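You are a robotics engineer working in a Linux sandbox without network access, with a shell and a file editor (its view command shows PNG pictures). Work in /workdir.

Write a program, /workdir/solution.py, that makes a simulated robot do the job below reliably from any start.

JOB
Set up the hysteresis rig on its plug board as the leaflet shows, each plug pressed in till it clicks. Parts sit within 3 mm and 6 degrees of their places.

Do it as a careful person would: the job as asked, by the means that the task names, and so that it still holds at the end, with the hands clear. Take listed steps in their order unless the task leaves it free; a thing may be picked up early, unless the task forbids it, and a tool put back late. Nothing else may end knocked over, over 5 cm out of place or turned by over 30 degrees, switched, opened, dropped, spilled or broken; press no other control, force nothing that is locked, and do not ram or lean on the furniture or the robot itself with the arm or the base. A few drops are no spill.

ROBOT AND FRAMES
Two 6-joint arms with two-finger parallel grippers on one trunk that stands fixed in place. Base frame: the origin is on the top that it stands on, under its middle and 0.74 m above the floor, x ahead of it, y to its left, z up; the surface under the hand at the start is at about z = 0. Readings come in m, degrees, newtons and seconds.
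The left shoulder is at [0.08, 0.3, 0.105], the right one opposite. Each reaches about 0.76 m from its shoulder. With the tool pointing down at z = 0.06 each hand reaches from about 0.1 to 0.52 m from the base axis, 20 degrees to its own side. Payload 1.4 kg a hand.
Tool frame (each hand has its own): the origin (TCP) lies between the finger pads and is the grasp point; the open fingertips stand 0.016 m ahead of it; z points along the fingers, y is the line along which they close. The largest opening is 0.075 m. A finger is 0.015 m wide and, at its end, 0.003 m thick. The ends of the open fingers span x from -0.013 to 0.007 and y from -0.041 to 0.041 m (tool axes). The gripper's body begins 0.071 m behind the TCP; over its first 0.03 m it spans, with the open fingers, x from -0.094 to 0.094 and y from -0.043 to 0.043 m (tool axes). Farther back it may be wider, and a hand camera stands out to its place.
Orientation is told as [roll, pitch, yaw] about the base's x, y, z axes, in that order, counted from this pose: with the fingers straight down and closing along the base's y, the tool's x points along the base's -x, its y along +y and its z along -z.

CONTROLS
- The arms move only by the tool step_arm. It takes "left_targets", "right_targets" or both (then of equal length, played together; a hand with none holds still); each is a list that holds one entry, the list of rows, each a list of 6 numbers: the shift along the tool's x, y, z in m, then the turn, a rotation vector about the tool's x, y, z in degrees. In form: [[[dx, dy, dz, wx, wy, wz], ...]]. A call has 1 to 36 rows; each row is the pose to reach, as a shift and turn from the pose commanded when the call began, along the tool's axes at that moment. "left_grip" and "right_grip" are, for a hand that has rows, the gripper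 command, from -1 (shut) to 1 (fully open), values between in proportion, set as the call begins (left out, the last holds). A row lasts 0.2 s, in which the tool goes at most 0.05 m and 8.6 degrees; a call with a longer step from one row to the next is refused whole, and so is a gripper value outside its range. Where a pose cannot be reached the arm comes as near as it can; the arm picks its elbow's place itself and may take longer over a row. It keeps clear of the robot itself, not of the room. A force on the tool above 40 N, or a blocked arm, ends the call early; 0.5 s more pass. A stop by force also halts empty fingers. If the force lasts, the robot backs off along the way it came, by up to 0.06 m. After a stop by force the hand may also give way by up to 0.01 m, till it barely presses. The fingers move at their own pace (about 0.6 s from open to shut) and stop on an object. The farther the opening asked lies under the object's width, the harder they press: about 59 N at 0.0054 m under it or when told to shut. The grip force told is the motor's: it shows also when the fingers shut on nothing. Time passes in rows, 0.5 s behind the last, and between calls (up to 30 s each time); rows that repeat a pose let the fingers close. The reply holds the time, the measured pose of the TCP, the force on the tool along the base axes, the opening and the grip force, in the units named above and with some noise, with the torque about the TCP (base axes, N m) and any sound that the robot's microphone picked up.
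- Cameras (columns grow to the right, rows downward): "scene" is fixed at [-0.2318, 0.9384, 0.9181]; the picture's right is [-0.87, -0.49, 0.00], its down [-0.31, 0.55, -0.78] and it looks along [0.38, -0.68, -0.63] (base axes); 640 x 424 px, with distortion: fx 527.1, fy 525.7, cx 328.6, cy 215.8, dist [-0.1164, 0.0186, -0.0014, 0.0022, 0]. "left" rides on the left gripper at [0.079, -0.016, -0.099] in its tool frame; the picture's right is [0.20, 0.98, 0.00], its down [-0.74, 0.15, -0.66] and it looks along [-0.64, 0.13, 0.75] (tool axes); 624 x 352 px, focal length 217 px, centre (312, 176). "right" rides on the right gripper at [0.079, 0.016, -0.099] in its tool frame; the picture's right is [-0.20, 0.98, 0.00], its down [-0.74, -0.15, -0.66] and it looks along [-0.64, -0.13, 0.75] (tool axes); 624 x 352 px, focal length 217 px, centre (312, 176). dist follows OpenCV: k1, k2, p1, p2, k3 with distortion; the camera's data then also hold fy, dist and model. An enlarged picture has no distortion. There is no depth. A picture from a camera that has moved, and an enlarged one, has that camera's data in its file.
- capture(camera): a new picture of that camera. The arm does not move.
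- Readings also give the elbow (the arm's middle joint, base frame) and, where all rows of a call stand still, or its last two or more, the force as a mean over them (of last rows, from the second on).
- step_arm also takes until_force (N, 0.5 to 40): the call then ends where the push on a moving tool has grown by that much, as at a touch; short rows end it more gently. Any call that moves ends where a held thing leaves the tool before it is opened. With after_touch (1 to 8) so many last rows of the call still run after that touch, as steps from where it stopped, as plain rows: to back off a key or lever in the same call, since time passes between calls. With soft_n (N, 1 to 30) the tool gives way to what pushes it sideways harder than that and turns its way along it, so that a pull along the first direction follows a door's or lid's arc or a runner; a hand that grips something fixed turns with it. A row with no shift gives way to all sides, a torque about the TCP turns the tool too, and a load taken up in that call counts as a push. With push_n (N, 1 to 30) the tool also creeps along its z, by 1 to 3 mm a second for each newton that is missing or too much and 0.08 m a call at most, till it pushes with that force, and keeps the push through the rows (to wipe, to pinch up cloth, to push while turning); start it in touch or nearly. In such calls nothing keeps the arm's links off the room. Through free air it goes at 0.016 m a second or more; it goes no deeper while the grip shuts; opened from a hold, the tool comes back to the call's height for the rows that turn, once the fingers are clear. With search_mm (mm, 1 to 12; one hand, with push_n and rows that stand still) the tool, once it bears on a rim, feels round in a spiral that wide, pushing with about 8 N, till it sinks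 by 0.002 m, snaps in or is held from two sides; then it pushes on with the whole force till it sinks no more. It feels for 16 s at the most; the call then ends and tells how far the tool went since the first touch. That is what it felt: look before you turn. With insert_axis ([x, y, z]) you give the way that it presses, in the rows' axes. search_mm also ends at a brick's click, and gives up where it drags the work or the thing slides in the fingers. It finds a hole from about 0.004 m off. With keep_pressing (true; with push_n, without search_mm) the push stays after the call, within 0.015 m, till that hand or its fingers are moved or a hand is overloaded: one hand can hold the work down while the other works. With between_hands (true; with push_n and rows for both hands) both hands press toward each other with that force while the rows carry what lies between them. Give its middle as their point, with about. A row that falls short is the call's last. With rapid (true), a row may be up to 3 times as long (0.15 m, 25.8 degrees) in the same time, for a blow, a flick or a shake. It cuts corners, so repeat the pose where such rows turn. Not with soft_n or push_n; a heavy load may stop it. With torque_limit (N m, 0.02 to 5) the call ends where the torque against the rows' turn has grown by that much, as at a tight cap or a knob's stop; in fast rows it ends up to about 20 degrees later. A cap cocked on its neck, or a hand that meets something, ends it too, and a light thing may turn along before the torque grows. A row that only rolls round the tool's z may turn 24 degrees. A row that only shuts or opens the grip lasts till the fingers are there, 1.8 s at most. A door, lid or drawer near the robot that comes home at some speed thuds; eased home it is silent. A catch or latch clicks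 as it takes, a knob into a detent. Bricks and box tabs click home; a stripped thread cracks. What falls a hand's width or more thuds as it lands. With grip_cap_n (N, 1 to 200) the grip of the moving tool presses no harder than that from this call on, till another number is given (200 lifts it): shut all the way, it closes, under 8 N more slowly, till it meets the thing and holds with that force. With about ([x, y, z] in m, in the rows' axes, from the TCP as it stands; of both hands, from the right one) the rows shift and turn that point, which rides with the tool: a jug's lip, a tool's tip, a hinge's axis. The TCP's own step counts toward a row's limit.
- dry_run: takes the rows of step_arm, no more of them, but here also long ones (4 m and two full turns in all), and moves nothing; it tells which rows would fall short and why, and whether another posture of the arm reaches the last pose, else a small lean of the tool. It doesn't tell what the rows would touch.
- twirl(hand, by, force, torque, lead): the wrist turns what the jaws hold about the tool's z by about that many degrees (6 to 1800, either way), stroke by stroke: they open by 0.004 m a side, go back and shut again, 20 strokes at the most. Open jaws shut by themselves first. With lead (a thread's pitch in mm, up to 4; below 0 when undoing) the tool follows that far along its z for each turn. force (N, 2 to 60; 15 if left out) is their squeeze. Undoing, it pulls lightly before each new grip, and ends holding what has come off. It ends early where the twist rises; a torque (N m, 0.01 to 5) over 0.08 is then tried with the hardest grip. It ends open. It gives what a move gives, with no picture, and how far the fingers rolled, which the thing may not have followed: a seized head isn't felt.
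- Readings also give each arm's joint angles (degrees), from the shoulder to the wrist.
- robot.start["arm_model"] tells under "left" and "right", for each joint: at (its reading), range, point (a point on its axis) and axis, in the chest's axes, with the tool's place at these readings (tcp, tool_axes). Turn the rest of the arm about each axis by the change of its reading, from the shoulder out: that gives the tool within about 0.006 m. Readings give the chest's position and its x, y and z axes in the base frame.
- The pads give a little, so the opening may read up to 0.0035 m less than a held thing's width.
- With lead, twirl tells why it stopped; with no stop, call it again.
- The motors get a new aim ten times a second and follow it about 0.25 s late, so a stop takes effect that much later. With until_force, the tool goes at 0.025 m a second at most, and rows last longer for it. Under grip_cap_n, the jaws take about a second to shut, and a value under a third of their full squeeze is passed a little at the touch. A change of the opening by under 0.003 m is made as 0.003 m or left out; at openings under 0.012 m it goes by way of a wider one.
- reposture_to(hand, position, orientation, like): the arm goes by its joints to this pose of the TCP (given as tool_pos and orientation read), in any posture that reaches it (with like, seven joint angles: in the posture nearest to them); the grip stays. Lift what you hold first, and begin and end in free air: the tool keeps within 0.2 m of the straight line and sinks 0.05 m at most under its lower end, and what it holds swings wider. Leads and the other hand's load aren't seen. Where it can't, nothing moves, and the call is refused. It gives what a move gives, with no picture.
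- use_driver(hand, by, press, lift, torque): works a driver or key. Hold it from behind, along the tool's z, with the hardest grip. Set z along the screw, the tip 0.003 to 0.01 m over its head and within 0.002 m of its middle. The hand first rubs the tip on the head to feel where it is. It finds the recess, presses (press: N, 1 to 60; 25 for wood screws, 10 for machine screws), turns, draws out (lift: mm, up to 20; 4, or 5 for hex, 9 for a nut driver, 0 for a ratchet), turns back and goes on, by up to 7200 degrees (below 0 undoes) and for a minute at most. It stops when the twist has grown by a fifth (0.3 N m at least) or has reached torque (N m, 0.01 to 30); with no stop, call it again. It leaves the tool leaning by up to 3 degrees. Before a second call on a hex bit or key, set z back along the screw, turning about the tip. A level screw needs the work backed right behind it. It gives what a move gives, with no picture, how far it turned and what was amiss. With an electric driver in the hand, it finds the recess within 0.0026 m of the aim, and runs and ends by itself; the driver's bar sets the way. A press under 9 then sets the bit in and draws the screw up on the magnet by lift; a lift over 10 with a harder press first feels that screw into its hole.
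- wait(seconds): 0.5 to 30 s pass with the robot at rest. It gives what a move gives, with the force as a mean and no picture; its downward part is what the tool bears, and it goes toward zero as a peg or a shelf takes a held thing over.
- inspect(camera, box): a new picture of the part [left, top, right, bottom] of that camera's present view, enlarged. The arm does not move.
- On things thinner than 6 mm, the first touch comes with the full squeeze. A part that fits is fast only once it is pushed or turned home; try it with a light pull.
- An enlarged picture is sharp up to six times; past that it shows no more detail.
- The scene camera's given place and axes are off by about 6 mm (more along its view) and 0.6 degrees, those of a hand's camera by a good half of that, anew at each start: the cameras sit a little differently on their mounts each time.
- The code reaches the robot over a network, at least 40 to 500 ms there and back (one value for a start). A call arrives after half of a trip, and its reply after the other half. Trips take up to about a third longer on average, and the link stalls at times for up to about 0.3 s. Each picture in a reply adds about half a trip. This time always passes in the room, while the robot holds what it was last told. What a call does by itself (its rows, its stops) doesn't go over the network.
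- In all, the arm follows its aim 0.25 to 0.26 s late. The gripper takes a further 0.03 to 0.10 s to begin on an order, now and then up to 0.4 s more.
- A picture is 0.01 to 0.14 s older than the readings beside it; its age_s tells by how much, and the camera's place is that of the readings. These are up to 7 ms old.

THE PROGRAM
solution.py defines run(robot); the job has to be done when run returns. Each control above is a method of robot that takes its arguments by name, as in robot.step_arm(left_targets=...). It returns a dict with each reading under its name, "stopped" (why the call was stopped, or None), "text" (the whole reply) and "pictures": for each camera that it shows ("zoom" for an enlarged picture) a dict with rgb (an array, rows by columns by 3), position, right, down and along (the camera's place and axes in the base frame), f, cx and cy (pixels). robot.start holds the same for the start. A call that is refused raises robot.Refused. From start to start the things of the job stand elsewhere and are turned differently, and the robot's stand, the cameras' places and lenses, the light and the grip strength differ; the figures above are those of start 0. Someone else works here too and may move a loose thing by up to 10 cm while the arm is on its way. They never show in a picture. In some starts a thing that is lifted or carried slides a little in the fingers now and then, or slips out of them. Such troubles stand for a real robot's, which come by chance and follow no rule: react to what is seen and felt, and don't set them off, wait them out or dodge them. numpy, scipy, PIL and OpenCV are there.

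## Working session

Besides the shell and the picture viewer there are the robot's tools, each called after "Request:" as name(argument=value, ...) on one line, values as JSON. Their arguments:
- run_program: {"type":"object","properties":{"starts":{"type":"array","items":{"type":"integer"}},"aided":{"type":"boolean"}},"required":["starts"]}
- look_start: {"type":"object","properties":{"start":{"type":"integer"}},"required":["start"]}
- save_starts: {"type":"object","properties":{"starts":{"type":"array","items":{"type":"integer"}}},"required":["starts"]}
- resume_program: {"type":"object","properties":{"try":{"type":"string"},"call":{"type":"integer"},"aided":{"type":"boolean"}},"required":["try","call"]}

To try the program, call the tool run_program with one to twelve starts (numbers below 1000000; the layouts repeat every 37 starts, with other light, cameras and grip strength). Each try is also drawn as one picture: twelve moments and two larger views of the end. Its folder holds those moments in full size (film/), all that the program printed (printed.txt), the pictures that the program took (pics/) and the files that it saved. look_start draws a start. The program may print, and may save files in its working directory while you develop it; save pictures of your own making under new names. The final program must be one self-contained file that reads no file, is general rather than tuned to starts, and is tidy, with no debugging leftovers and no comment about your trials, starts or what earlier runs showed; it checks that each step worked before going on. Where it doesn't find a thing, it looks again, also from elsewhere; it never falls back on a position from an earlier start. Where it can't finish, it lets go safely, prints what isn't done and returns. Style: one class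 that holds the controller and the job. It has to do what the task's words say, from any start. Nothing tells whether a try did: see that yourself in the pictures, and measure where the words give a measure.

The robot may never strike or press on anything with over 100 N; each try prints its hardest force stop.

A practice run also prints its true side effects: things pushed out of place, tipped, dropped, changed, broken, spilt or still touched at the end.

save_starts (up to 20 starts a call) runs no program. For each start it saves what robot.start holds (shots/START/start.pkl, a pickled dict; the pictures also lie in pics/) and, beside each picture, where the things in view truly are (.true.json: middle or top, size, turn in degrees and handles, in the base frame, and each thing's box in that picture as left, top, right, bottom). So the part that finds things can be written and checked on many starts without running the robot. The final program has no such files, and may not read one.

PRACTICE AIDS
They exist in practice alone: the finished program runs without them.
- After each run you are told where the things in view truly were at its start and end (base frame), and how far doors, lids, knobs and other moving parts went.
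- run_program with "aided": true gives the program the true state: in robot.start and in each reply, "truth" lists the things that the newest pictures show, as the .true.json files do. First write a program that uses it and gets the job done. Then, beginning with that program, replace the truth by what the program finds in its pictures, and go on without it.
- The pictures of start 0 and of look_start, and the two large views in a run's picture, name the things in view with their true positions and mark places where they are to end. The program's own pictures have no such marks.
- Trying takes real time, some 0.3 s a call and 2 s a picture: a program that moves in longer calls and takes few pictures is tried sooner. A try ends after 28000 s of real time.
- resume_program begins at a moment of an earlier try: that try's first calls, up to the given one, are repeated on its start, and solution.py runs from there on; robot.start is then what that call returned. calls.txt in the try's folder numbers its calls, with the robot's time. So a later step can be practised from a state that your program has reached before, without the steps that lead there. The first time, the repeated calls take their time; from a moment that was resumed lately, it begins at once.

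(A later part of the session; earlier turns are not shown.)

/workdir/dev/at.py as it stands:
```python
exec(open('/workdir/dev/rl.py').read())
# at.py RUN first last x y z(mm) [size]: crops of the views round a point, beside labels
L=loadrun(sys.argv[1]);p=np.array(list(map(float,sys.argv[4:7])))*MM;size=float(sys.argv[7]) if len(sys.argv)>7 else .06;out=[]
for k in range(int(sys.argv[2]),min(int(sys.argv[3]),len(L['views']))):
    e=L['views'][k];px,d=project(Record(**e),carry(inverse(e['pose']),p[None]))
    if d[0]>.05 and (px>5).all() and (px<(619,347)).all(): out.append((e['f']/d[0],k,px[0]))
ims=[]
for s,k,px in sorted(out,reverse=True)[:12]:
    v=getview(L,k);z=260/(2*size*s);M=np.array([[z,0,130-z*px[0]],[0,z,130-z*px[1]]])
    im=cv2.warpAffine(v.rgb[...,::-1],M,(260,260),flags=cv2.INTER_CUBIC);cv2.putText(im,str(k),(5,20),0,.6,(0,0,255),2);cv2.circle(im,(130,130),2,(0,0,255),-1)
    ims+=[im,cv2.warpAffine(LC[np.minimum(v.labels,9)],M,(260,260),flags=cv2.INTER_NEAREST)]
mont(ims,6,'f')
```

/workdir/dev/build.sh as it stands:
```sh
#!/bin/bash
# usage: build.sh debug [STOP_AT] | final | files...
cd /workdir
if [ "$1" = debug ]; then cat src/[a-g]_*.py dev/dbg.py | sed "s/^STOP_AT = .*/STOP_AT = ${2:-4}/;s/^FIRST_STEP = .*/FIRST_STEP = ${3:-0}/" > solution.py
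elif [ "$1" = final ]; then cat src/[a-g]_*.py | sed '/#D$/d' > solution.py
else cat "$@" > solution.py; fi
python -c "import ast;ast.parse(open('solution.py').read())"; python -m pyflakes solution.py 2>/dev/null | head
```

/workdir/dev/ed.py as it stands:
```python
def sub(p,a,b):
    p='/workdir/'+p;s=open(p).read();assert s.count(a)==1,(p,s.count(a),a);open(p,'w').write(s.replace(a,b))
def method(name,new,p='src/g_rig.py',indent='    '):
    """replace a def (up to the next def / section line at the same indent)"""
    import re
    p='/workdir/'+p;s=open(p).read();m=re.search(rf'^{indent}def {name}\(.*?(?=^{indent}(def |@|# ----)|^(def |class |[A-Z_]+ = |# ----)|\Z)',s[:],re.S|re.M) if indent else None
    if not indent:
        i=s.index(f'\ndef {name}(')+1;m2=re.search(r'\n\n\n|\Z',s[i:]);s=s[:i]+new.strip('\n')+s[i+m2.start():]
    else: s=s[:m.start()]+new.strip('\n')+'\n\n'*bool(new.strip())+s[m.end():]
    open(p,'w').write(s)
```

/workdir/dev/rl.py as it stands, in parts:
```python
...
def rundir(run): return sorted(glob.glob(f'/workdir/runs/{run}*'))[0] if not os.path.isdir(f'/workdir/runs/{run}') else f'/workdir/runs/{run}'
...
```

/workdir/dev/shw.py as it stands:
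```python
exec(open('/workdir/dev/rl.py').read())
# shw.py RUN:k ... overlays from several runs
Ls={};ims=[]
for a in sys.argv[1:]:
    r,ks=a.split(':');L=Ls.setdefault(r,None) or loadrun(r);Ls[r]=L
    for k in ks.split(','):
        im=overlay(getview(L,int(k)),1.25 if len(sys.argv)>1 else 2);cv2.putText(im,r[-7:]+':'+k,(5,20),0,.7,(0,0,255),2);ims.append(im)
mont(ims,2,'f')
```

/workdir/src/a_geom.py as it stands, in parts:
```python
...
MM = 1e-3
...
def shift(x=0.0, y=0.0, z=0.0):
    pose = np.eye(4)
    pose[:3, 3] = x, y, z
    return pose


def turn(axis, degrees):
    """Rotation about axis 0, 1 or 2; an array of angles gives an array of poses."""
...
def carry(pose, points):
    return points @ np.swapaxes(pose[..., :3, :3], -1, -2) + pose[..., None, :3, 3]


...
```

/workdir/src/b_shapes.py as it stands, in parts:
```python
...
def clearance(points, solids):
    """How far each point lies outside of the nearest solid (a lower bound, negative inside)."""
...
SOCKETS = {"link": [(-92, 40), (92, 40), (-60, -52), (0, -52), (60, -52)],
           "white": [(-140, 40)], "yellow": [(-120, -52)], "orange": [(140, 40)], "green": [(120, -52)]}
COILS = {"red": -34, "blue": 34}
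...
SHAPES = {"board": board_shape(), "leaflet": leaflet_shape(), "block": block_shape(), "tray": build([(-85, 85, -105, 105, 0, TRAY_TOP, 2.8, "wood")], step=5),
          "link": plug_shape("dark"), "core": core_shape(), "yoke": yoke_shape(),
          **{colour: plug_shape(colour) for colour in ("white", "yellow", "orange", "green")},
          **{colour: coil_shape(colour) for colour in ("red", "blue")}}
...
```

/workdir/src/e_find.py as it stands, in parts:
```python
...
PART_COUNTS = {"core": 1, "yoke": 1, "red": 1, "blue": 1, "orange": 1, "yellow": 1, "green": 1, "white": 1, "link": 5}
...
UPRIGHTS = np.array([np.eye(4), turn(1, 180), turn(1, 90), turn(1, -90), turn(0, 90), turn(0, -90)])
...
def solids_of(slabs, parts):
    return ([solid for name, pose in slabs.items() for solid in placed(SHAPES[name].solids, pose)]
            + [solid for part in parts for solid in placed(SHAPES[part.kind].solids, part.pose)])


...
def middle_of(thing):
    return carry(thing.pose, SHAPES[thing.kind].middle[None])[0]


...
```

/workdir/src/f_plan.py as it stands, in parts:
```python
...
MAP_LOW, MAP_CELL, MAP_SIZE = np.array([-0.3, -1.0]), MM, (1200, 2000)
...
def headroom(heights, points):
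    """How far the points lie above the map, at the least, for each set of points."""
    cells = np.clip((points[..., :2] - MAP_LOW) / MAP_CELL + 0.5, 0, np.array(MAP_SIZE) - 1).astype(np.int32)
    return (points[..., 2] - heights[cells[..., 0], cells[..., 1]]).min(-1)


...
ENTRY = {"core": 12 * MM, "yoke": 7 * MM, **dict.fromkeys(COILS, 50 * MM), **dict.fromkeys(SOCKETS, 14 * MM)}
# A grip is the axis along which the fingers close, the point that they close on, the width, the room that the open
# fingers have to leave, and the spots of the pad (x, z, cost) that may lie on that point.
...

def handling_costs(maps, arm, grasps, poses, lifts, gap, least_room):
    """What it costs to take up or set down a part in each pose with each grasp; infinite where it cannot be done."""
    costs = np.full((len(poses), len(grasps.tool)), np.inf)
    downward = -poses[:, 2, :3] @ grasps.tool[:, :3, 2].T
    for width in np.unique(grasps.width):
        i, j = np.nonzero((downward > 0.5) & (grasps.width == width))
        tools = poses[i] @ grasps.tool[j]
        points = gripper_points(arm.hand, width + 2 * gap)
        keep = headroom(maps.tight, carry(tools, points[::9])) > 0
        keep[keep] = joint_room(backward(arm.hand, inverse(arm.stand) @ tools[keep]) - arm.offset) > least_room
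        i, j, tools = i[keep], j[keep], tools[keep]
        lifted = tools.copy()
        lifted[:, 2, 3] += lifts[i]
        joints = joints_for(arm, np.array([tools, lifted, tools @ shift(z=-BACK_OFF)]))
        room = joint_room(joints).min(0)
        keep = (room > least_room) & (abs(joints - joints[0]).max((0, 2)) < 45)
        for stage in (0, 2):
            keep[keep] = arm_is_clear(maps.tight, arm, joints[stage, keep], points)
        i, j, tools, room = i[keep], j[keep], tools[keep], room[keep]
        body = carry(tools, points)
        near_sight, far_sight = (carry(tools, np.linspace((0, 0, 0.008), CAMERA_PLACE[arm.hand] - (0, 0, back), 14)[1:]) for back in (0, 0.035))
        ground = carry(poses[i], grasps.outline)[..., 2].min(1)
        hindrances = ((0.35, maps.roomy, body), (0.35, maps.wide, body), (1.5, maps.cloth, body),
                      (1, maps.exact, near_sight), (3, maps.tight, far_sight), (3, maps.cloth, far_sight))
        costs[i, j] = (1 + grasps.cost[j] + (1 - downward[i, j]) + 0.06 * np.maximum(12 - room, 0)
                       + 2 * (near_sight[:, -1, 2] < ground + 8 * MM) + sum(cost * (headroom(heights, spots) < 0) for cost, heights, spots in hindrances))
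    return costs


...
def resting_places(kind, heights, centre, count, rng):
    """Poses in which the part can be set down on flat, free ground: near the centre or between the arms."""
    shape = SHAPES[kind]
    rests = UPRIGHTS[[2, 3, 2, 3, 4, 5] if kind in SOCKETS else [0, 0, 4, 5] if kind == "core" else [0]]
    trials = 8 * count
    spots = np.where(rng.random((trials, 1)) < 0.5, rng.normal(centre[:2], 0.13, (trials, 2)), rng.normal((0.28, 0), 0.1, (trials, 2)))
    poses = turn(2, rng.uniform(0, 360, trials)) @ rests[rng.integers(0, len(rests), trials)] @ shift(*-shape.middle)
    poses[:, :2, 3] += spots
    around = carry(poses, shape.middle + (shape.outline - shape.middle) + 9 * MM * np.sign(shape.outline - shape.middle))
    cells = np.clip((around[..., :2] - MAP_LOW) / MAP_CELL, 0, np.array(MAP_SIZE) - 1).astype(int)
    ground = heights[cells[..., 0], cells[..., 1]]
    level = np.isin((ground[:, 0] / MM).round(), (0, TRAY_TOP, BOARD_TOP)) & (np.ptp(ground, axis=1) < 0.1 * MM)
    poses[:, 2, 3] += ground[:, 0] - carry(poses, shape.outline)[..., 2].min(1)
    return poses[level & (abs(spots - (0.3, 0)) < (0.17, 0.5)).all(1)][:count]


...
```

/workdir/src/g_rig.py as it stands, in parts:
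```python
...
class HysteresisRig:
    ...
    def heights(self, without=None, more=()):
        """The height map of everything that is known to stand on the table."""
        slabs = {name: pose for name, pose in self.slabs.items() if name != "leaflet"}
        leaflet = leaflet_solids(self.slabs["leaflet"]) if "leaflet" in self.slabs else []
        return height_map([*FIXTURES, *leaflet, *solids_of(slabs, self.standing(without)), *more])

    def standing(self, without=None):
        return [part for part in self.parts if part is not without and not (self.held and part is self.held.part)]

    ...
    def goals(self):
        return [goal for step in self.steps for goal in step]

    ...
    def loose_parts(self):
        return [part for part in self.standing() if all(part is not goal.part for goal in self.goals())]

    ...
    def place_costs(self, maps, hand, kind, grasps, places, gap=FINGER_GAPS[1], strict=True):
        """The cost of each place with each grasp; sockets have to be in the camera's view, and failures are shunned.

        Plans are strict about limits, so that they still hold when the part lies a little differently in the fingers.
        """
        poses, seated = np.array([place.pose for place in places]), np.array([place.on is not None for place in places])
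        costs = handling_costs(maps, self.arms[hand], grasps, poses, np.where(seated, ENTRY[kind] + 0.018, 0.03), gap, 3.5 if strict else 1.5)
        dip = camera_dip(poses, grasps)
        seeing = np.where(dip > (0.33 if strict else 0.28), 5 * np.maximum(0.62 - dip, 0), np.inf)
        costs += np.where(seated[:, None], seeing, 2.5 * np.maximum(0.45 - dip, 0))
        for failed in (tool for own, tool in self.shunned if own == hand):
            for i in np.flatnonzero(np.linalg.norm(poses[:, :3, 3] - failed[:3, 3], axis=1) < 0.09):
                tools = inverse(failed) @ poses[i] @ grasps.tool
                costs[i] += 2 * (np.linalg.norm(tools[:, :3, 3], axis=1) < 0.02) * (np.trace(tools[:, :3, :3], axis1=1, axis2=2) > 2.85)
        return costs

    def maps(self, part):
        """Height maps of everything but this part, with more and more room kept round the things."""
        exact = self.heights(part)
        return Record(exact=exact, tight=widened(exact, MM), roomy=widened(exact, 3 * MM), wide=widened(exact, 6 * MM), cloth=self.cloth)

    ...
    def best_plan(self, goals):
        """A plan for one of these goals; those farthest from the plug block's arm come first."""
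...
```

View /workdir/runs/037_start15/film.png

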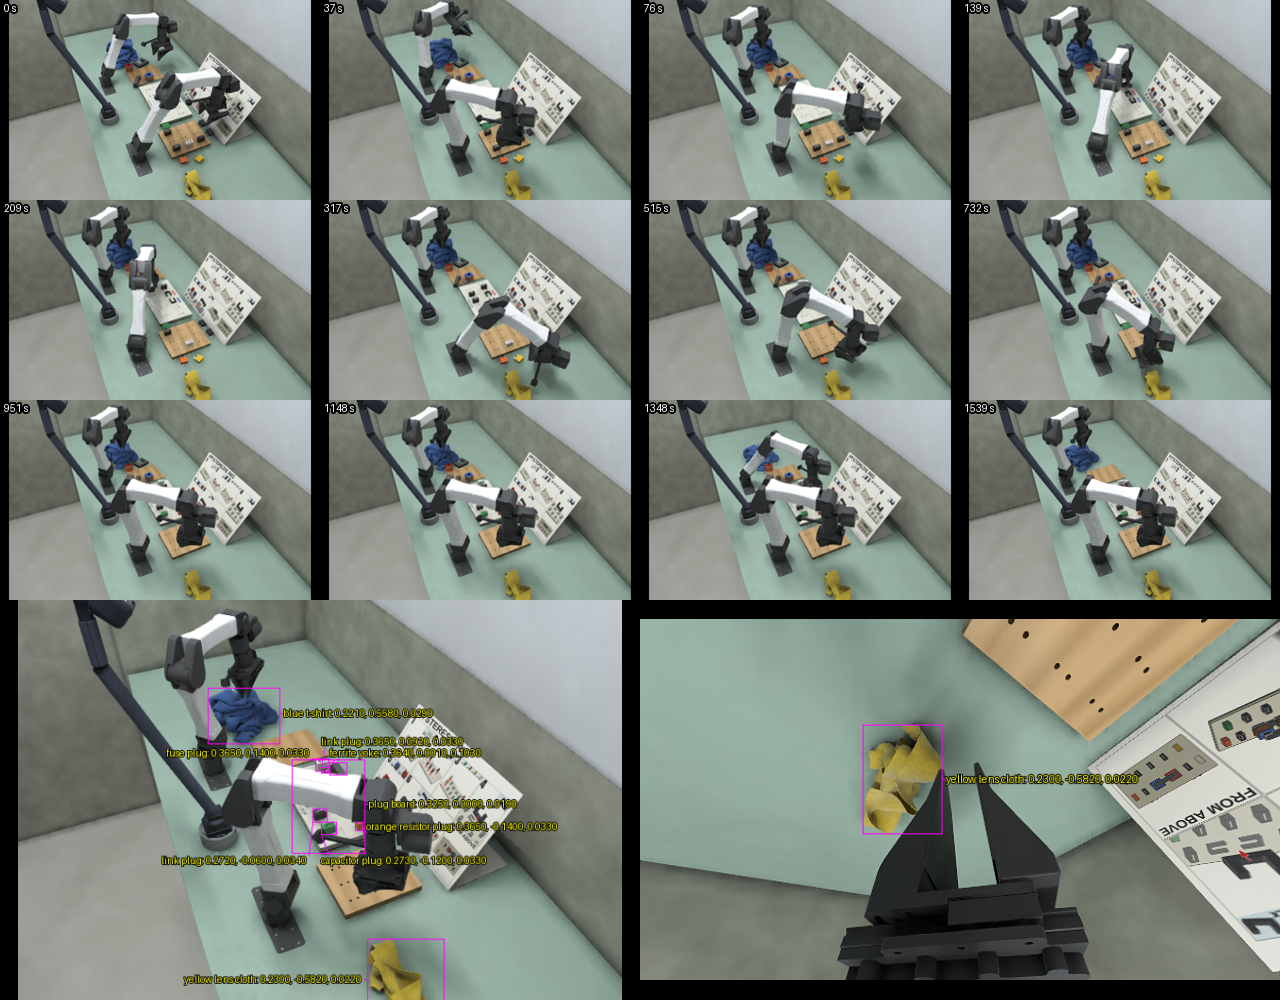

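```bash
cd /workdir && export OMP_NUM_THREADS=1; awk '$1>=871 && $1<=905' runs/037_start15/trace.txt | grep -v "pict" | cut -c1-180; grep -E "pick core|place core" runs/037_start15/trace.txt | cut -c1-200; awk '$1>=505 && $1<=516' runs/037_start15/trace.txt | cut -c1-160;  awk '$1>=500 && $1<=518' runs/037_start9/trace.txt | cut -c1-160; awk '$1>=940 && $1<=987' runs/037_start8/trace.txt | grep -v pict| cut -c1-360; cat dev/c6.py
```

```text
871   move r 5  [-0.3  1.7  0.5  0.7 -0.1 -0.3] F [-1.5  1.5 -1.3] w41.0  
871 placed green on=board goal=True clicked=True miss=[ 0.  0.  0.  0.  0. -0.]
871 SNAP 534 transfer
871 pick core hand=left cost=10.4 tool=[292 438  17] z[ 0.2 -0.6 -0.8] x[ 0.3 -0.7  0.6] width=0.02 gap=0.0045 on=None
892   move r 13  [ 0.8 -1.  -1.2  0.2 -0.1  0. ] F [-0.4  1.8 -2.9] w19.1  
899   move l 27  [ 1.2 -0.8  2.6  0.1 -0.4 -0.8] F [ 0.  -2.7  4. ] w29.0  
899  fit 214  core 0.86 n163 c1.00 [-1.7  0.6  0.8 -0.3 -0.1  0.6]
900   move l 3  [ 1.6  1.3  4.5  0.2 -0.5 -0.1] F [-0.9  2.4 11.3] w29.0  
900  fit 215  core 0.87 n163 c1.00 [ 0.8 -1.7  0.1 -0.3 -0.  -0.3]
902   move l 2  [-0.1  0.9  4.9  0.2 -0.4  0.2] F [-0.1  4.1 18.4] w29.0  
904   move l 4 T [-1.2  0.3 21.6 -0.9 -0.2  0.8] F [-0.3  2.9 19.6] w29.0 stopped in row 4 (left hand): the force on the tool passed its limit at 43 N (the readings are from after 
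904 TROUBLE the arm was stopped: stopped in row 4 (left hand): the force on the tool passed its limit at 43 N (the readings are from after the stop); the commanded pose is now the 
905   move l 4  [ 1.5 -4.2 -2.1 -1.4  0.2  0.4] F [-0.3 -4.1  3. ] w29.0  stops so far: 1, the hardest at 43 N
905 SNAP 542 survey
871 pick core hand=left cost=10.4 tool=[292 438  17] z[ 0.2 -0.6 -0.8] x[ 0.3 -0.7  0.6] width=0.02 gap=0.0045 on=None
987 pick core hand=left cost=10.5 tool=[356 461  17] z[ 0.2 -0.6 -0.8] x[ 0.3 -0.7  0.6] width=0.02 gap=0.0045 on=None
1115 pick core hand=left cost=12.4 tool=[292 436  17] z[ 0.2 -0.6 -0.8] x[ 0.3 -0.7  0.6] width=0.02 gap=0.0045 on=None
1243 pick core hand=left cost=12.4 tool=[341 403  23] z[-0.  0. -1.] x[-0.9 -0.3  0. ] width=0.02 gap=0.007 on=None
1286 place core cost=9.77 on=None goal=False pose=[470 451  10] z[-0.8 -0.6  0. ] x[ 0.6 -0.8  0. ] tool=[461 445  24] z[ 0.  0. -1.] x[ 0.6 -0.8  0. ]
1299 pick core hand=left cost=8.28 tool=[400 443  20] z[ 0.5  0.4 -0.8] x[-0.6 -0.5 -0.6] width=0.02 gap=0.007 on=None
1318 place core cost=4.52 on=None goal=False pose=[443 438   0] z[0. 0. 1.] x[-1. -0.  0.] tool=[478 429  62] z[-0.   0.8 -0.6] x[-0.   0.6  0.8]
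1331 pick core hand=left cost=2.63 tool=[441 438  26] z[ 0.1  0.  -1. ] x[-1.  -0.  -0.1] width=0.02 gap=0.007 on=None
1343 place core cost=1.07 on=board goal=True pose=[354  -3  26] z[0. 0. 1.] x[0. 1. 0.] tool=[355  -2  54] z[ 0.  -0.1 -1. ] x[ 0.   1.  -0.1]
516   move r 24  [ 1.1 -0.  -1.9  0.3 -0.3  0.2] F [ 0.   0.5 -0.2] w50.2  
516   pict 115 r [ 0.2 -0.  -1.1  0.3 -0.1  0.1]
516  fit 115  yellow 0.00 n75 c0.00 [-0.1 -0.   0.  -0.  -0.  -0.1]
516 TROUBLE the yellow resistor plug is not where it was
516 SNAP 308 survey
516   move l 20  [-1.5 -0.3  0.1 -0.1  0.2 -0.2] F [ 1.1 -0.5  0.5] w19.4  
518   move r 10  [ 0.8 -0.9 -0.1  0.2 -0.1  0.2] F [-0.6 -0.5  1.2] w42.2  
518   pict 111 r [ 0.6 -0.7  0.1  0.2 -0.1  0.2]
518  fit 111  yellow 0.03 n73 c0.00 [ 0.1  1.2 -0.  -0.   0.   3. ]
518 TROUBLE the yellow resistor plug is not where it was
518 SNAP 282 survey
943   move r 13  [ 1.   0.3  2.9  0.3  0.2 -0.4] F [ 0.4 -0.6  1.7] w19.1  
943 check link share=0.931 count=332
943 check link share=0.904 count=293
943 check link share=0.922 count=347
943 check link share=0.921 count=317
943 check link share=0.941 count=356
943 check white share=0.961 count=310
943 check yellow share=0.7 count=277
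943 check orange share=0.843 count=305
943 check green share=0.749 count=350
943 check core share=0.921 count=265
943 parts link^:0.77[228 105  40] link^:0.74[411  89  40] link^:0.55[252  11  40] link^:0.64[311   5  40] link^:0.75[371   0  40] white^:0.39[180 109  40] yellow^:0.81[192  16  40] orange^:0.88[459  85  40] green^:0.90[431  -5  40] core^:0.77[320  96  61] yoke:0.70[265 387  22] blue:0.49[446 449  26] red:0.44[344 199  22]
943 parts link^:0.77[228 105  40] link^:0.74[411  89  40] link^:0.55[252  11  40] link^:0.64[311   5  40] link^:0.75[371   0  40] white^:0.39[180 109  40] yellow^:0.81[192  16  40] orange^:0.88[459  85  40] green^:0.90[431  -5  40] core^:0.77[320  96  61] yoke:0.70[265 387  22] blue:0.49[446 449  26] red:0.44[344 199  22]
943 parts link^:0.77[228 105  40] link^:0.74[411  89  40] link^:0.55[252  11  40] link^:0.64[311   5  40] link^:0.75[371   0  40] white^:0.39[180 109  40] yellow^:0.81[192  16  40] orange^:0.88[459  85  40] green^:0.90[431  -5  40] core^:0.77[320  96  61] yoke:0.70[265 387  22] blue:0.49[446 449  26] red:0.41[345 199  22]
943 SNAP 559 transfer
943 pick red hand=left cost=7.08 tool=[335 196  25] z[ 0.5  0.2 -0.9] x[-0.8 -0.3 -0.5] width=0.043 gap=0.007 on=None
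974   move r 11  [ 0.9  1.1 -0.2  0.2 -0.1  0.2] F [ 0.1  2.2 -1.8] w19.1  
977   move l 12  [-0.   0.2  0.2  0.1  0.2 -0.4] F [ 0.7 -0.2  0.8] w57.1  
977  fit 227  red 0.55 n129 c0.67 [ 0.8 -0.2 -0.3  0.  -0.   0.1]
979   move l 3  [ 1.1  1.3  1.4  0.2 -0.1  0.2] F [-0.3  0.2  2.5] w57.1  
979  fit 228  red 0.49 n129 c0.56 [ 0.1  1.  -0.1  0.   0.1  0. ]
981   move l 2  [ 0.5  1.2  0.4  0.3 -0.2  0.3] F [ 0.8 -2.   1.3] w57.1  
983   move l 4 T [ 0.   0.6 -0.6  0.   0.   0.1] F [-1.5  0.   1.6] w57.1  
983  fit 229  red 0.47 n110 c0.47 [-0.5 -1.7  0.7 -0.2 -0.3 -2.9]
985   move l 1 T [ 0.1  0.2 -0.3  0.1  0.1 -0. ] F [-0.2  0.1  0.1] w42.6  
986   move l 4  [-1.3  0.4 -3.3  0.2  0.4 -0.1] F [ 0.6 -0.4 -3.9] w42.6  
986  fit 230 held(0.01) red 0.56 n109 c0.92 [ 0.2  0.3  0.1  0.1 -0.4 -0. ]
986 TROUBLE no way to bring the red coil
exec(open('/workdir/dev/rl.py').read())
ims=[]
for run,ks in (('032_start2',(96,151,152)),('032_start6',()),('032_start5',()),('032_start1',())):
    L=loadrun(run);st=next(s for s in L['states'] if s['tag']=='parts')
    c=cv2.imdecode(st['cloth'],0).astype('f4')/1000
    h=height_map(FIXTURES+leaflet_solids(st['slabs']['leaflet'])+solids_of({k:v for k,v in st['slabs'].items() if k!='leaflet'},[Record(**p) for p in st['parts']]))
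    im=np.dstack([np.clip(h*2500,0,255),np.clip(c*2500+60*(c>0),0,255),np.clip(h*2500,0,255)]).astype('u1')
    for k in ks:
        v=L['views'][k];print(k,v['pose'][:3,3],v['tool'][:3,3],'cloth at cam',c[tuple(((v['pose'][:2,3]-MAP_LOW)/MM).astype(int))])
        for p,col in ((v['pose'],(0,0,255)),(v['tool'],(255,255,255))): cv2.circle(im,tuple(((p[:2,3]-MAP_LOW)/MM).astype(int)[::-1].tolist()),6,col,-1)
    ims.append(cv2.resize(im[300:1000,250:1750][::-1,::-1],None,fx=.5,fy=.5))
ims.append(cv2.resize(cv2.imread(rundir('032_start2')+'/pics/000_scene.png'),(750,350)) if os.path.exists(rundir('032_start2')+'/pics/000_scene.png') else ims[0])
v=getview(loadrun('032_start2'),29);ims.append(cv2.resize(v.rgb[...,::-1],(750,350)))
mont(ims,2,'f')
```

```bash
cd /workdir && export OMP_NUM_THREADS=1; python dev/shw.py 037_start8:224,227,229,230 037_start15:115 037_start9:111; sed -n 76,207p src/b_shapes.py | grep -n -i -A12 "def coil\|def yoke\|def core" | head -70
```

```text
80:def coil_shape(colour):
81-    blocks = []
82-    for z0, z1, outer, tint in ((-20, -16.6, 21.5, colour), (-16.6, 16.6, 20.3, "metal"), (16.6, 20, 21.5, colour)):
83-        for s in (-1, 1):
84-            blocks += [(-outer, outer, s * 10.6, s * outer, z0, z1, 0, tint), (s * 10.6, s * outer, -10.6, 10.6, z0, z1, 0, tint)]
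85-    return build(blocks, probed_above=19)
86-
87-
88:def core_shape():
89-    return build([(-44, 44, -10, 10, 0, 20, 0.4, "dark")] + [(s * 24, s * 44, -10, 10, 20, 70, 0.4, "dark") for s in (-1, 1)])
90-
91-
92:def yoke_shape():
93-    blocks = [(-44, 44, -10, 10, 0, 20, 0.4, "dark")]
94-    for s in (-1, 1):
95-        blocks += [(s * 44, s * 47.8, -13.8, 13.8, -7, 12, 0.7, "dark")]
96-        blocks += [(s * 26, s * 44, t * 10, t * 13.8, -7, 12, 0.7, "dark") for t in (-1, 1)]
97-    return build(blocks)
98-
99-
100-def leaflet_shape():
101-    lines = [[(x, -145, 0), (x, 118, 0)] for x in (-103, -2, 100)] + [[(-203, y, 0), (200, y, 0)] for y in (-13.5, 118.5)]
102-    return build([(-212, 212, -152.5, 152.5, -4, 0, 0, "white")], sum((stroke(line, DARK_LINE, 12) for line in lines), []), step=8)
103-
104-
```

View /workdir/viz/f.png

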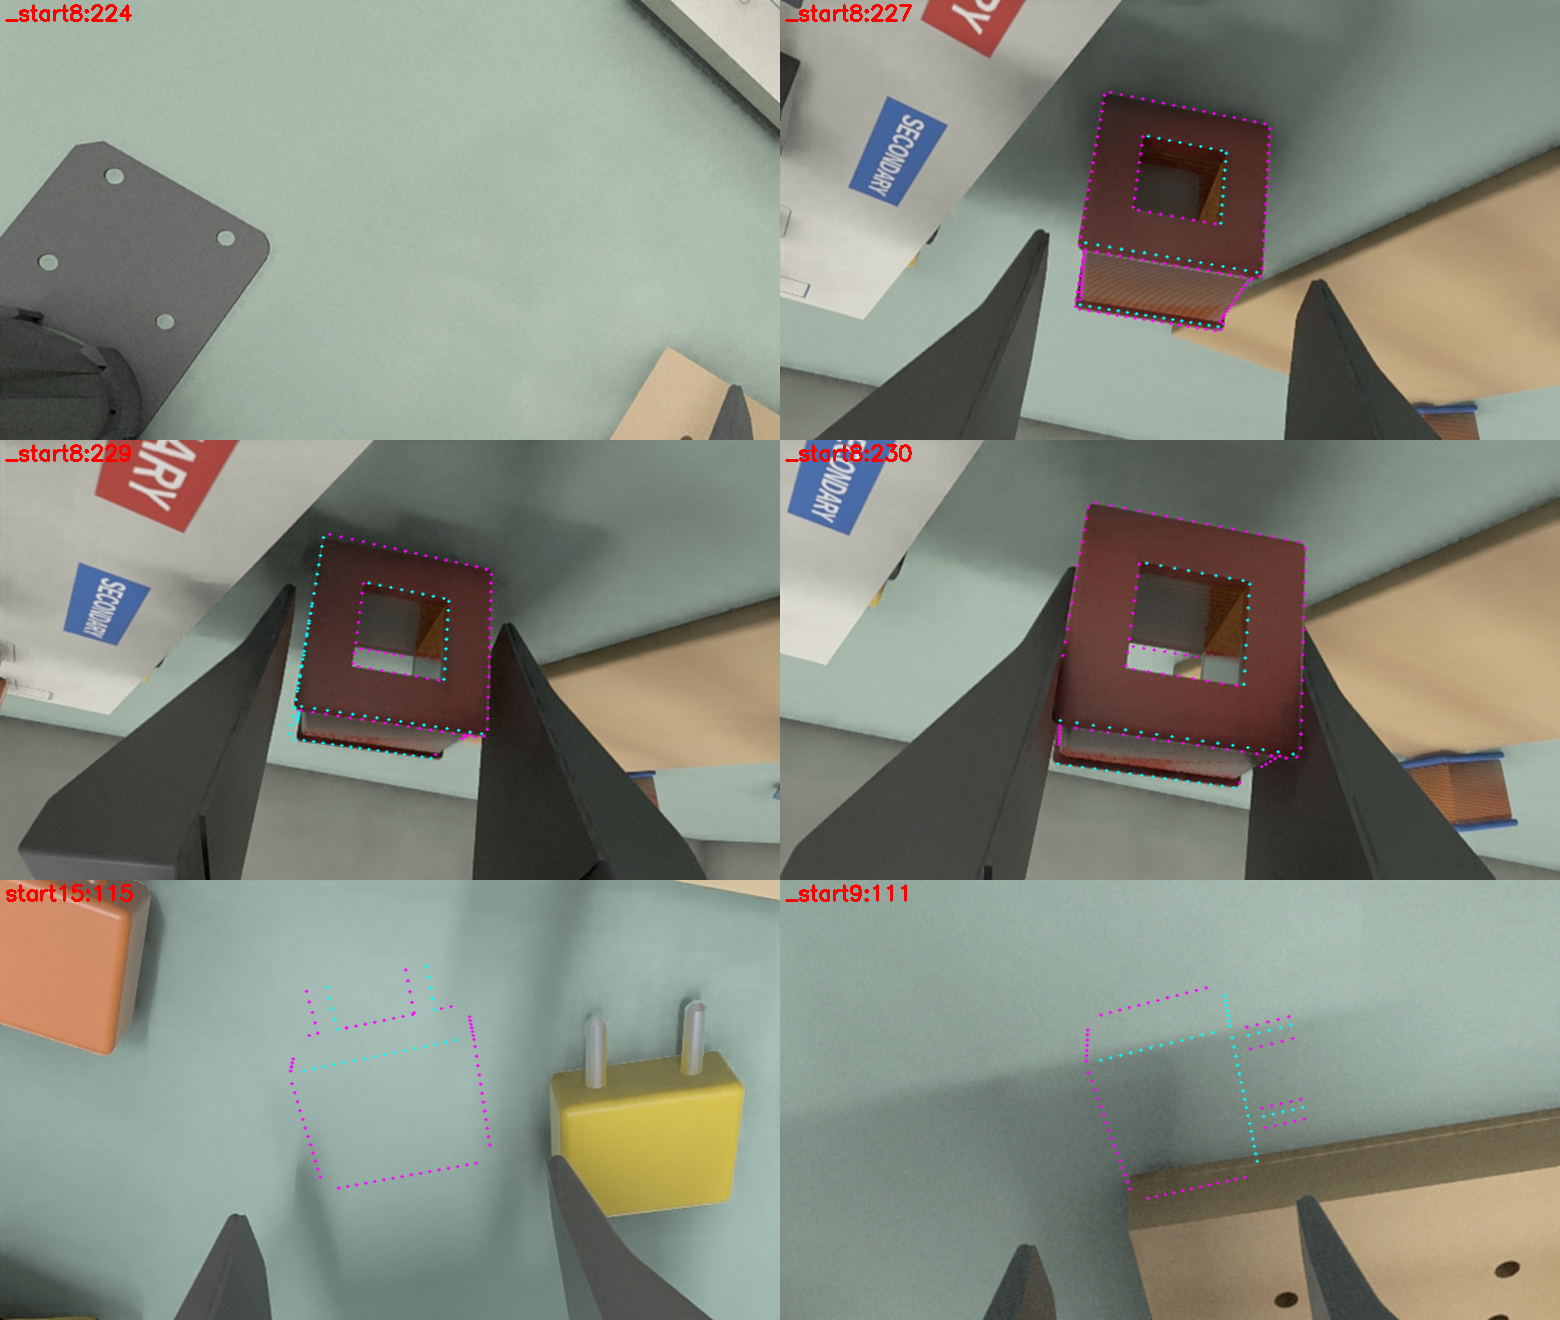

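```bash
cd /workdir && export OMP_NUM_THREADS=1; grep -n "Record" src/a_geom.py | head -3; ls runs/037_start8/snap* | head -50 | xargs -n1 basename | tr '\n' ' '; cat > /tmp/e5.py <<'E'
exec(open('/workdir/dev/ed.py').read())
sub('src/f_plan.py','''def handling_costs(maps, arm, grasps, poses, lifts, gap, least_room):
    """What it costs to take up or set down a part in each pose with each grasp; infinite where it cannot be done."""
''','''def handling_costs(maps, arm, grasps, poses, lifts, gap, strict):
    """What it costs to take up or set down a part in each pose with each grasp; infinite where it cannot be done."""
    least_room, least_downward = (3.5, 0.49) if strict else (1.5, 0.38)
''')
sub('src/f_plan.py','(downward > 0.5) &','(downward > least_downward) &')
sub('src/f_plan.py','(0.35, maps.wide, body), (1.5, maps.cloth, body),','(0.35, maps.wide, body),')
sub('src/f_plan.py','''                       + 2 * (near_sight''','''                       + np.interp(-headroom(maps.cloth, body), (0, 0.001, 0.06), (0, 1.5, 15))
                       + 2 * (near_sight''')
sub('src/g_rig.py','gap, 3.5 if strict else 1.5)','gap, strict)')
sub('src/f_plan.py','''    rests = UPRIGHTS[[2, 3, 2, 3, 4, 5] if kind in SOCKETS else [0, 0, 4, 5] if kind == "core" else [0]]
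''','''    rests = UPRIGHTS[list(RESTS[kind])]
''')
sub('src/f_plan.py','''# A grip is the axis''','''# The ways up, as places in UPRIGHTS, in which a part may be set down; those that serve most often come twice.
RESTS = {"core": (0, 0, 4, 5), "yoke": (0, 0, 4, 5), **dict.fromkeys(COILS, (0, 0, 0, 2, 3, 4, 5)), **dict.fromkeys(SOCKETS, (2, 2, 3, 3, 4, 5))}
# A grip is the axis''')
E
python /tmp/e5.py; cat > dev/off.py <<'E'
exec(open('/workdir/dev/rl.py').read())
import zlib,io
NAMES=dict(NAMES,**{k:k for k in PART_COUNTS})
class Off(HysteresisRig):
    def __init__(self): pass
    def trace(self,*a,**k): pass
    trace_move=trace_view=trace_fit=trace_parts=trace
def snaps(run): return sorted(int(f.split('_')[-1][:-2]) for f in glob.glob(rundir(run)+'/snap_*.z'))
def loadsnap(run,call):
    r=Off();vars(r).update(pickle.loads(zlib.decompress(open(f'{rundir(run)}/snap_{call}.z','rb').read())));return r
def first_snap(run,kind):
    """the first transfer snapshot at which this kind is picked"""
    last=None
    for l in open(rundir(run)+'/trace.txt'):
        w=l.split()
        if len(w)>3 and w[1]=='SNAP' and w[3]=='transfer': last=int(w[2])
        if len(w)>2 and w[1]=='pick' and w[2]==kind: return last
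E
cat > dev/t21.py <<'E'
exec(open('/workdir/dev/off.py').read())
# drop a part at random and see whether there is a plan
kind=sys.argv[1];rng=np.random.default_rng(int(sys.argv[2]));runs=['035_start0','035_start1','035_start3','037_start9','037_start10','037_start13','037_start15','037_start18','037_start8','034_start2','034_start6']
for it in range(int(sys.argv[3])):
    run=runs[it%len(runs)];c=first_snap(run,kind)
    if c is None: continue
    r=loadsnap(run,c);r.shunned=[];r.stations={};part=next(p for p in r.loose_parts() if p.kind==kind);goal=next(g for g in r.goals() if g.kind==kind and not g.part)
    a,b=middle_of(part),(r.slabs['board']@goal.pose)[:3,3];h=r.heights(part);sh=SHAPES[kind]
    while True:
        up=rng.choice([1,2,3,4,5] if kind in SOCKETS else [0,1,4,5] if kind in('core','yoke') else [0,2,3,4,5])
        pose=turn(2,rng.uniform(0,360))@UPRIGHTS[up]@shift(*-sh.middle);pose[:2,3]+=(a+rng.random()*(b-a))[:2]+rng.normal(0,.03,2)
        pts=carry(pose,sh.skin);cells=((pts[:,:2]-MAP_LOW)/MM).astype(int);g=np.maximum(h,r.cloth)[cells[:,0],cells[:,1]]
        if np.ptp(g)<1e-4 and g[0]<.027: pose[2,3]+=g[0]-pts[:,2].min();break
    part.pose,part.on=pose,None;t=time.time();near=clearance(carry(pose,sh.skin)[carry(pose,sh.skin)[:,2]>g[0]+.006],solids_of({},r.standing(part))).min()
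    try: p=r.best_plan([goal]);res=f'{p.cost:.1f} {p.hand[0]}'
    except RuntimeError as e: res='NONE'
    print(run[-7:],kind,'up',up,(middle_of(part)*1000).round().astype(int),f'near {min(near,.03)*1000:.0f}',res,f'{time.time()-t:.0f}s',flush=True)
E
(timeout 560 python dev/t21.py red 0 14 > /tmp/a.txt 2>&1 &); timeout 560 python dev/t21.py yoke 0 14; sleep 20; cat /tmp/a.txt
```

```text
6:from types import SimpleNamespace as Record
snap_0.z snap_105.z snap_124.z snap_134.z snap_152.z snap_162.z snap_175.z snap_192.z snap_202.z snap_218.z snap_236.z snap_246.z snap_256.z snap_266.z snap_278.z snap_288.z snap_298.z snap_309.z snap_325.z snap_336.z snap_350.z snap_367.z snap_378.z snap_408.z snap_419.z snap_444.z snap_455.z snap_473.z snap_483.z snap_485.z snap_559.z snap_571.z snap_652.z snap_653.z snap_734.z snap_746.z snap_820.z snap_95.z _start0 yoke up 5 [286 387  22] near 30 NONE 3s
_start1 yoke up 4 [172 174  14] near 30 NONE 5s
_start3 yoke up 0 [309 188  22] near 30 3.9 l 0s
_start9 yoke up 4 [364 229  40] near 2 NONE 5s
start10 yoke up 4 [236 209  14] near 22 NONE 4s
start13 yoke up 4 [222 207  22] near 30 NONE 4s
start15 yoke up 5 [239 181  14] near 30 NONE 4s
start18 yoke up 1 [200 352  14] near 30 NONE 5s
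_start2 yoke up 0 [167 273  14] near 30 NONE 2s
_start6 yoke up 5 [324 357  22] near 30 NONE 5s
_start0 yoke up 4 [336 351  22] near 30 NONE 3s
_start1 yoke up 1 [365 -31  40] near 7 NONE 6s
_start3 yoke up 4 [341 -13  40] near 6 NONE 6s
_start0 red up 5 [454 232  22] near 30 8.2 l 2s
_start1 red up 5 [353 200  30] near 30 10.5 l 10s
_start3 red up 5 [348  31  48] near 4 10.3 r 12s
_start9 red up 5 [483 342  22] near 30 10.1 l 12s
start10 red up 0 [334  60  46] near 8 4.0 l 0s
start13 red up 4 [368 186  30] near 30 8.4 l 2s
start15 red up 0 [313 126  46] near 7 4.0 l 0s
start18 red up 4 [472 300  22] near 30 10.2 l 13s
_start8 red up 0 [278 202  20] near 30 4.0 l 0s
_start2 red up 4 [463 323  22] near 30 7.7 l 1s
_start6 red up 4 [388  82  48] near 8 NONE 13s
```

```bash
cd /workdir && export OMP_NUM_THREADS=1; sed -i 's/"yoke": (0, 0, 4, 5), \*\*dict/"yoke": (0,), **dict/' src/f_plan.py; (timeout 570 python dev/t21.py core 0 14 > /tmp/a.txt 2>&1; timeout 300 python dev/t21.py green 1 14 >> /tmp/a.txt 2>&1 ) & timeout 570 python dev/t21.py white 0 22; wait; cat /tmp/a.txt
```

```text
_start0 white up 5 [ 348 -305   38] near 30 10.6 r 8s
_start1 white up 5 [ 347 -367   38] near 17 16.4 r 11s
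_start3 white up 1 [ 383 -407   34] near 30 21.6 r 11s
_start9 white up 5 [ 327 -113   38] near 6 12.0 l 12s
start10 white up 4 [ 360 -282   38] near 30 6.8 r 2s
start13 white up 2 [ 286 -148   35] near 6 9.8 r 2s
start15 white up 3 [ 298 -272   29] near 30 12.8 r 12s
start18 white up 3 [444 171  35] near 6 17.4 l 14s
_start8 white up 5 [ 486 -229   18] near 30 6.9 r 2s
_start2 white up 2 [ 309 -200   29] near 14 10.0 r 2s
_start6 white up 2 [ 384 -211   29] near 30 12.0 r 13s
_start0 white up 1 [ 393 -195   34] near 23 13.2 r 11s
_start1 white up 2 [ 363 -375   29] near 30 12.7 r 15s
_start3 white up 5 [361 -20  44] near 14 18.5 r 15s
_start9 white up 5 [ 318 -253   18] near 30 10.1 r 12s
start10 white up 3 [ 344 -299   29] near 30 5.6 r 2s
start13 white up 4 [ 293 -402   38] near 30 12.6 r 13s
start15 white up 4 [ 293 -306   38] near 30 15.7 r 11s
start18 white up 3 [371  39  35] near 8 15.8 r 15s
_start8 white up 5 [205  91  44] near 6 9.1 r 3s
_start2 white up 4 [ 310 -283   38] near 30 10.2 l 11s
_start6 white up 4 [386 -80  44] near 15 11.3 r 13s
_start0 core up 1 [301 231  35] near 30 NONE 22s
_start1 core up 1 [419 149  43] near 30 NONE 39s
_start3 core up 0 [390 -15  61] near 6 3.3 r 0s
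_start9 core up 0 [390 460  43] near 30 2.6 l 0s
start10 core up 4 [526 272  10] near 29 8.6 l 3s
start13 core up 1 [426 135  35] near 20 NONE 19s
start15 core up 1 [327 323  43] near 30 16.0 l 19s
start18 core up 1 [464 268  35] near 17 NONE 41s
_start8 core up 5 [313 322  18] near 9 5.3 l 4s
_start2 core up 0 [235 390  43] near 7 2.6 l 0s
_start6 core up 1 [427 261  43] near 11 20.4 l 38s
_start0 core up 1 [367 158  35] near 28 NONE 23s
_start1 core up 0 [449  -2  61] near 7 3.6 r 0s
_start3 core up 0 [395 119  35] near 30 3.3 l 0s
_start0 green up 3 [ 279 -125    9] near 30 8.2 r 2s
_start1 green up 3 [ 366 -219   35] near 21 9.0 r 3s
_start3 green up 5 [ 295 -179   44] near 27 4.2 l 0s
_start9 green up 3 [304  20  35] near 30 10.8 r 15s
start10 green up 1 [419 -80  40] near 4 21.2 r 12s
start13 green up 4 [ 279 -138   44] near 4 12.7 r 12s
start15 green up 2 [ 262 -120   35] near 27 5.3 r 3s
start18 green up 2 [342 -97  35] near 30 5.7 r 3s
_start8 green up 1 [ 386 -120   14] near 30 16.0 l 12s
_start2 green up 1 [ 352 -224   34] near 30 13.0 r 11s
_start6 green up 4 [ 224 -153   18] near 30 9.9 r 3s
_start0 green up 1 [ 273 -125   14] near 30 9.0 r 13s
_start1 green up 1 [ 324 -213   40] near 24 11.5 r 15s
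_start3 green up 4 [ 265 -200   44] near 30 4.1 l 0s
```

```bash
cd /workdir; bash dev/build.sh debug 5 0 && python -c "import solution" && echo ok
```

```text
ok
```

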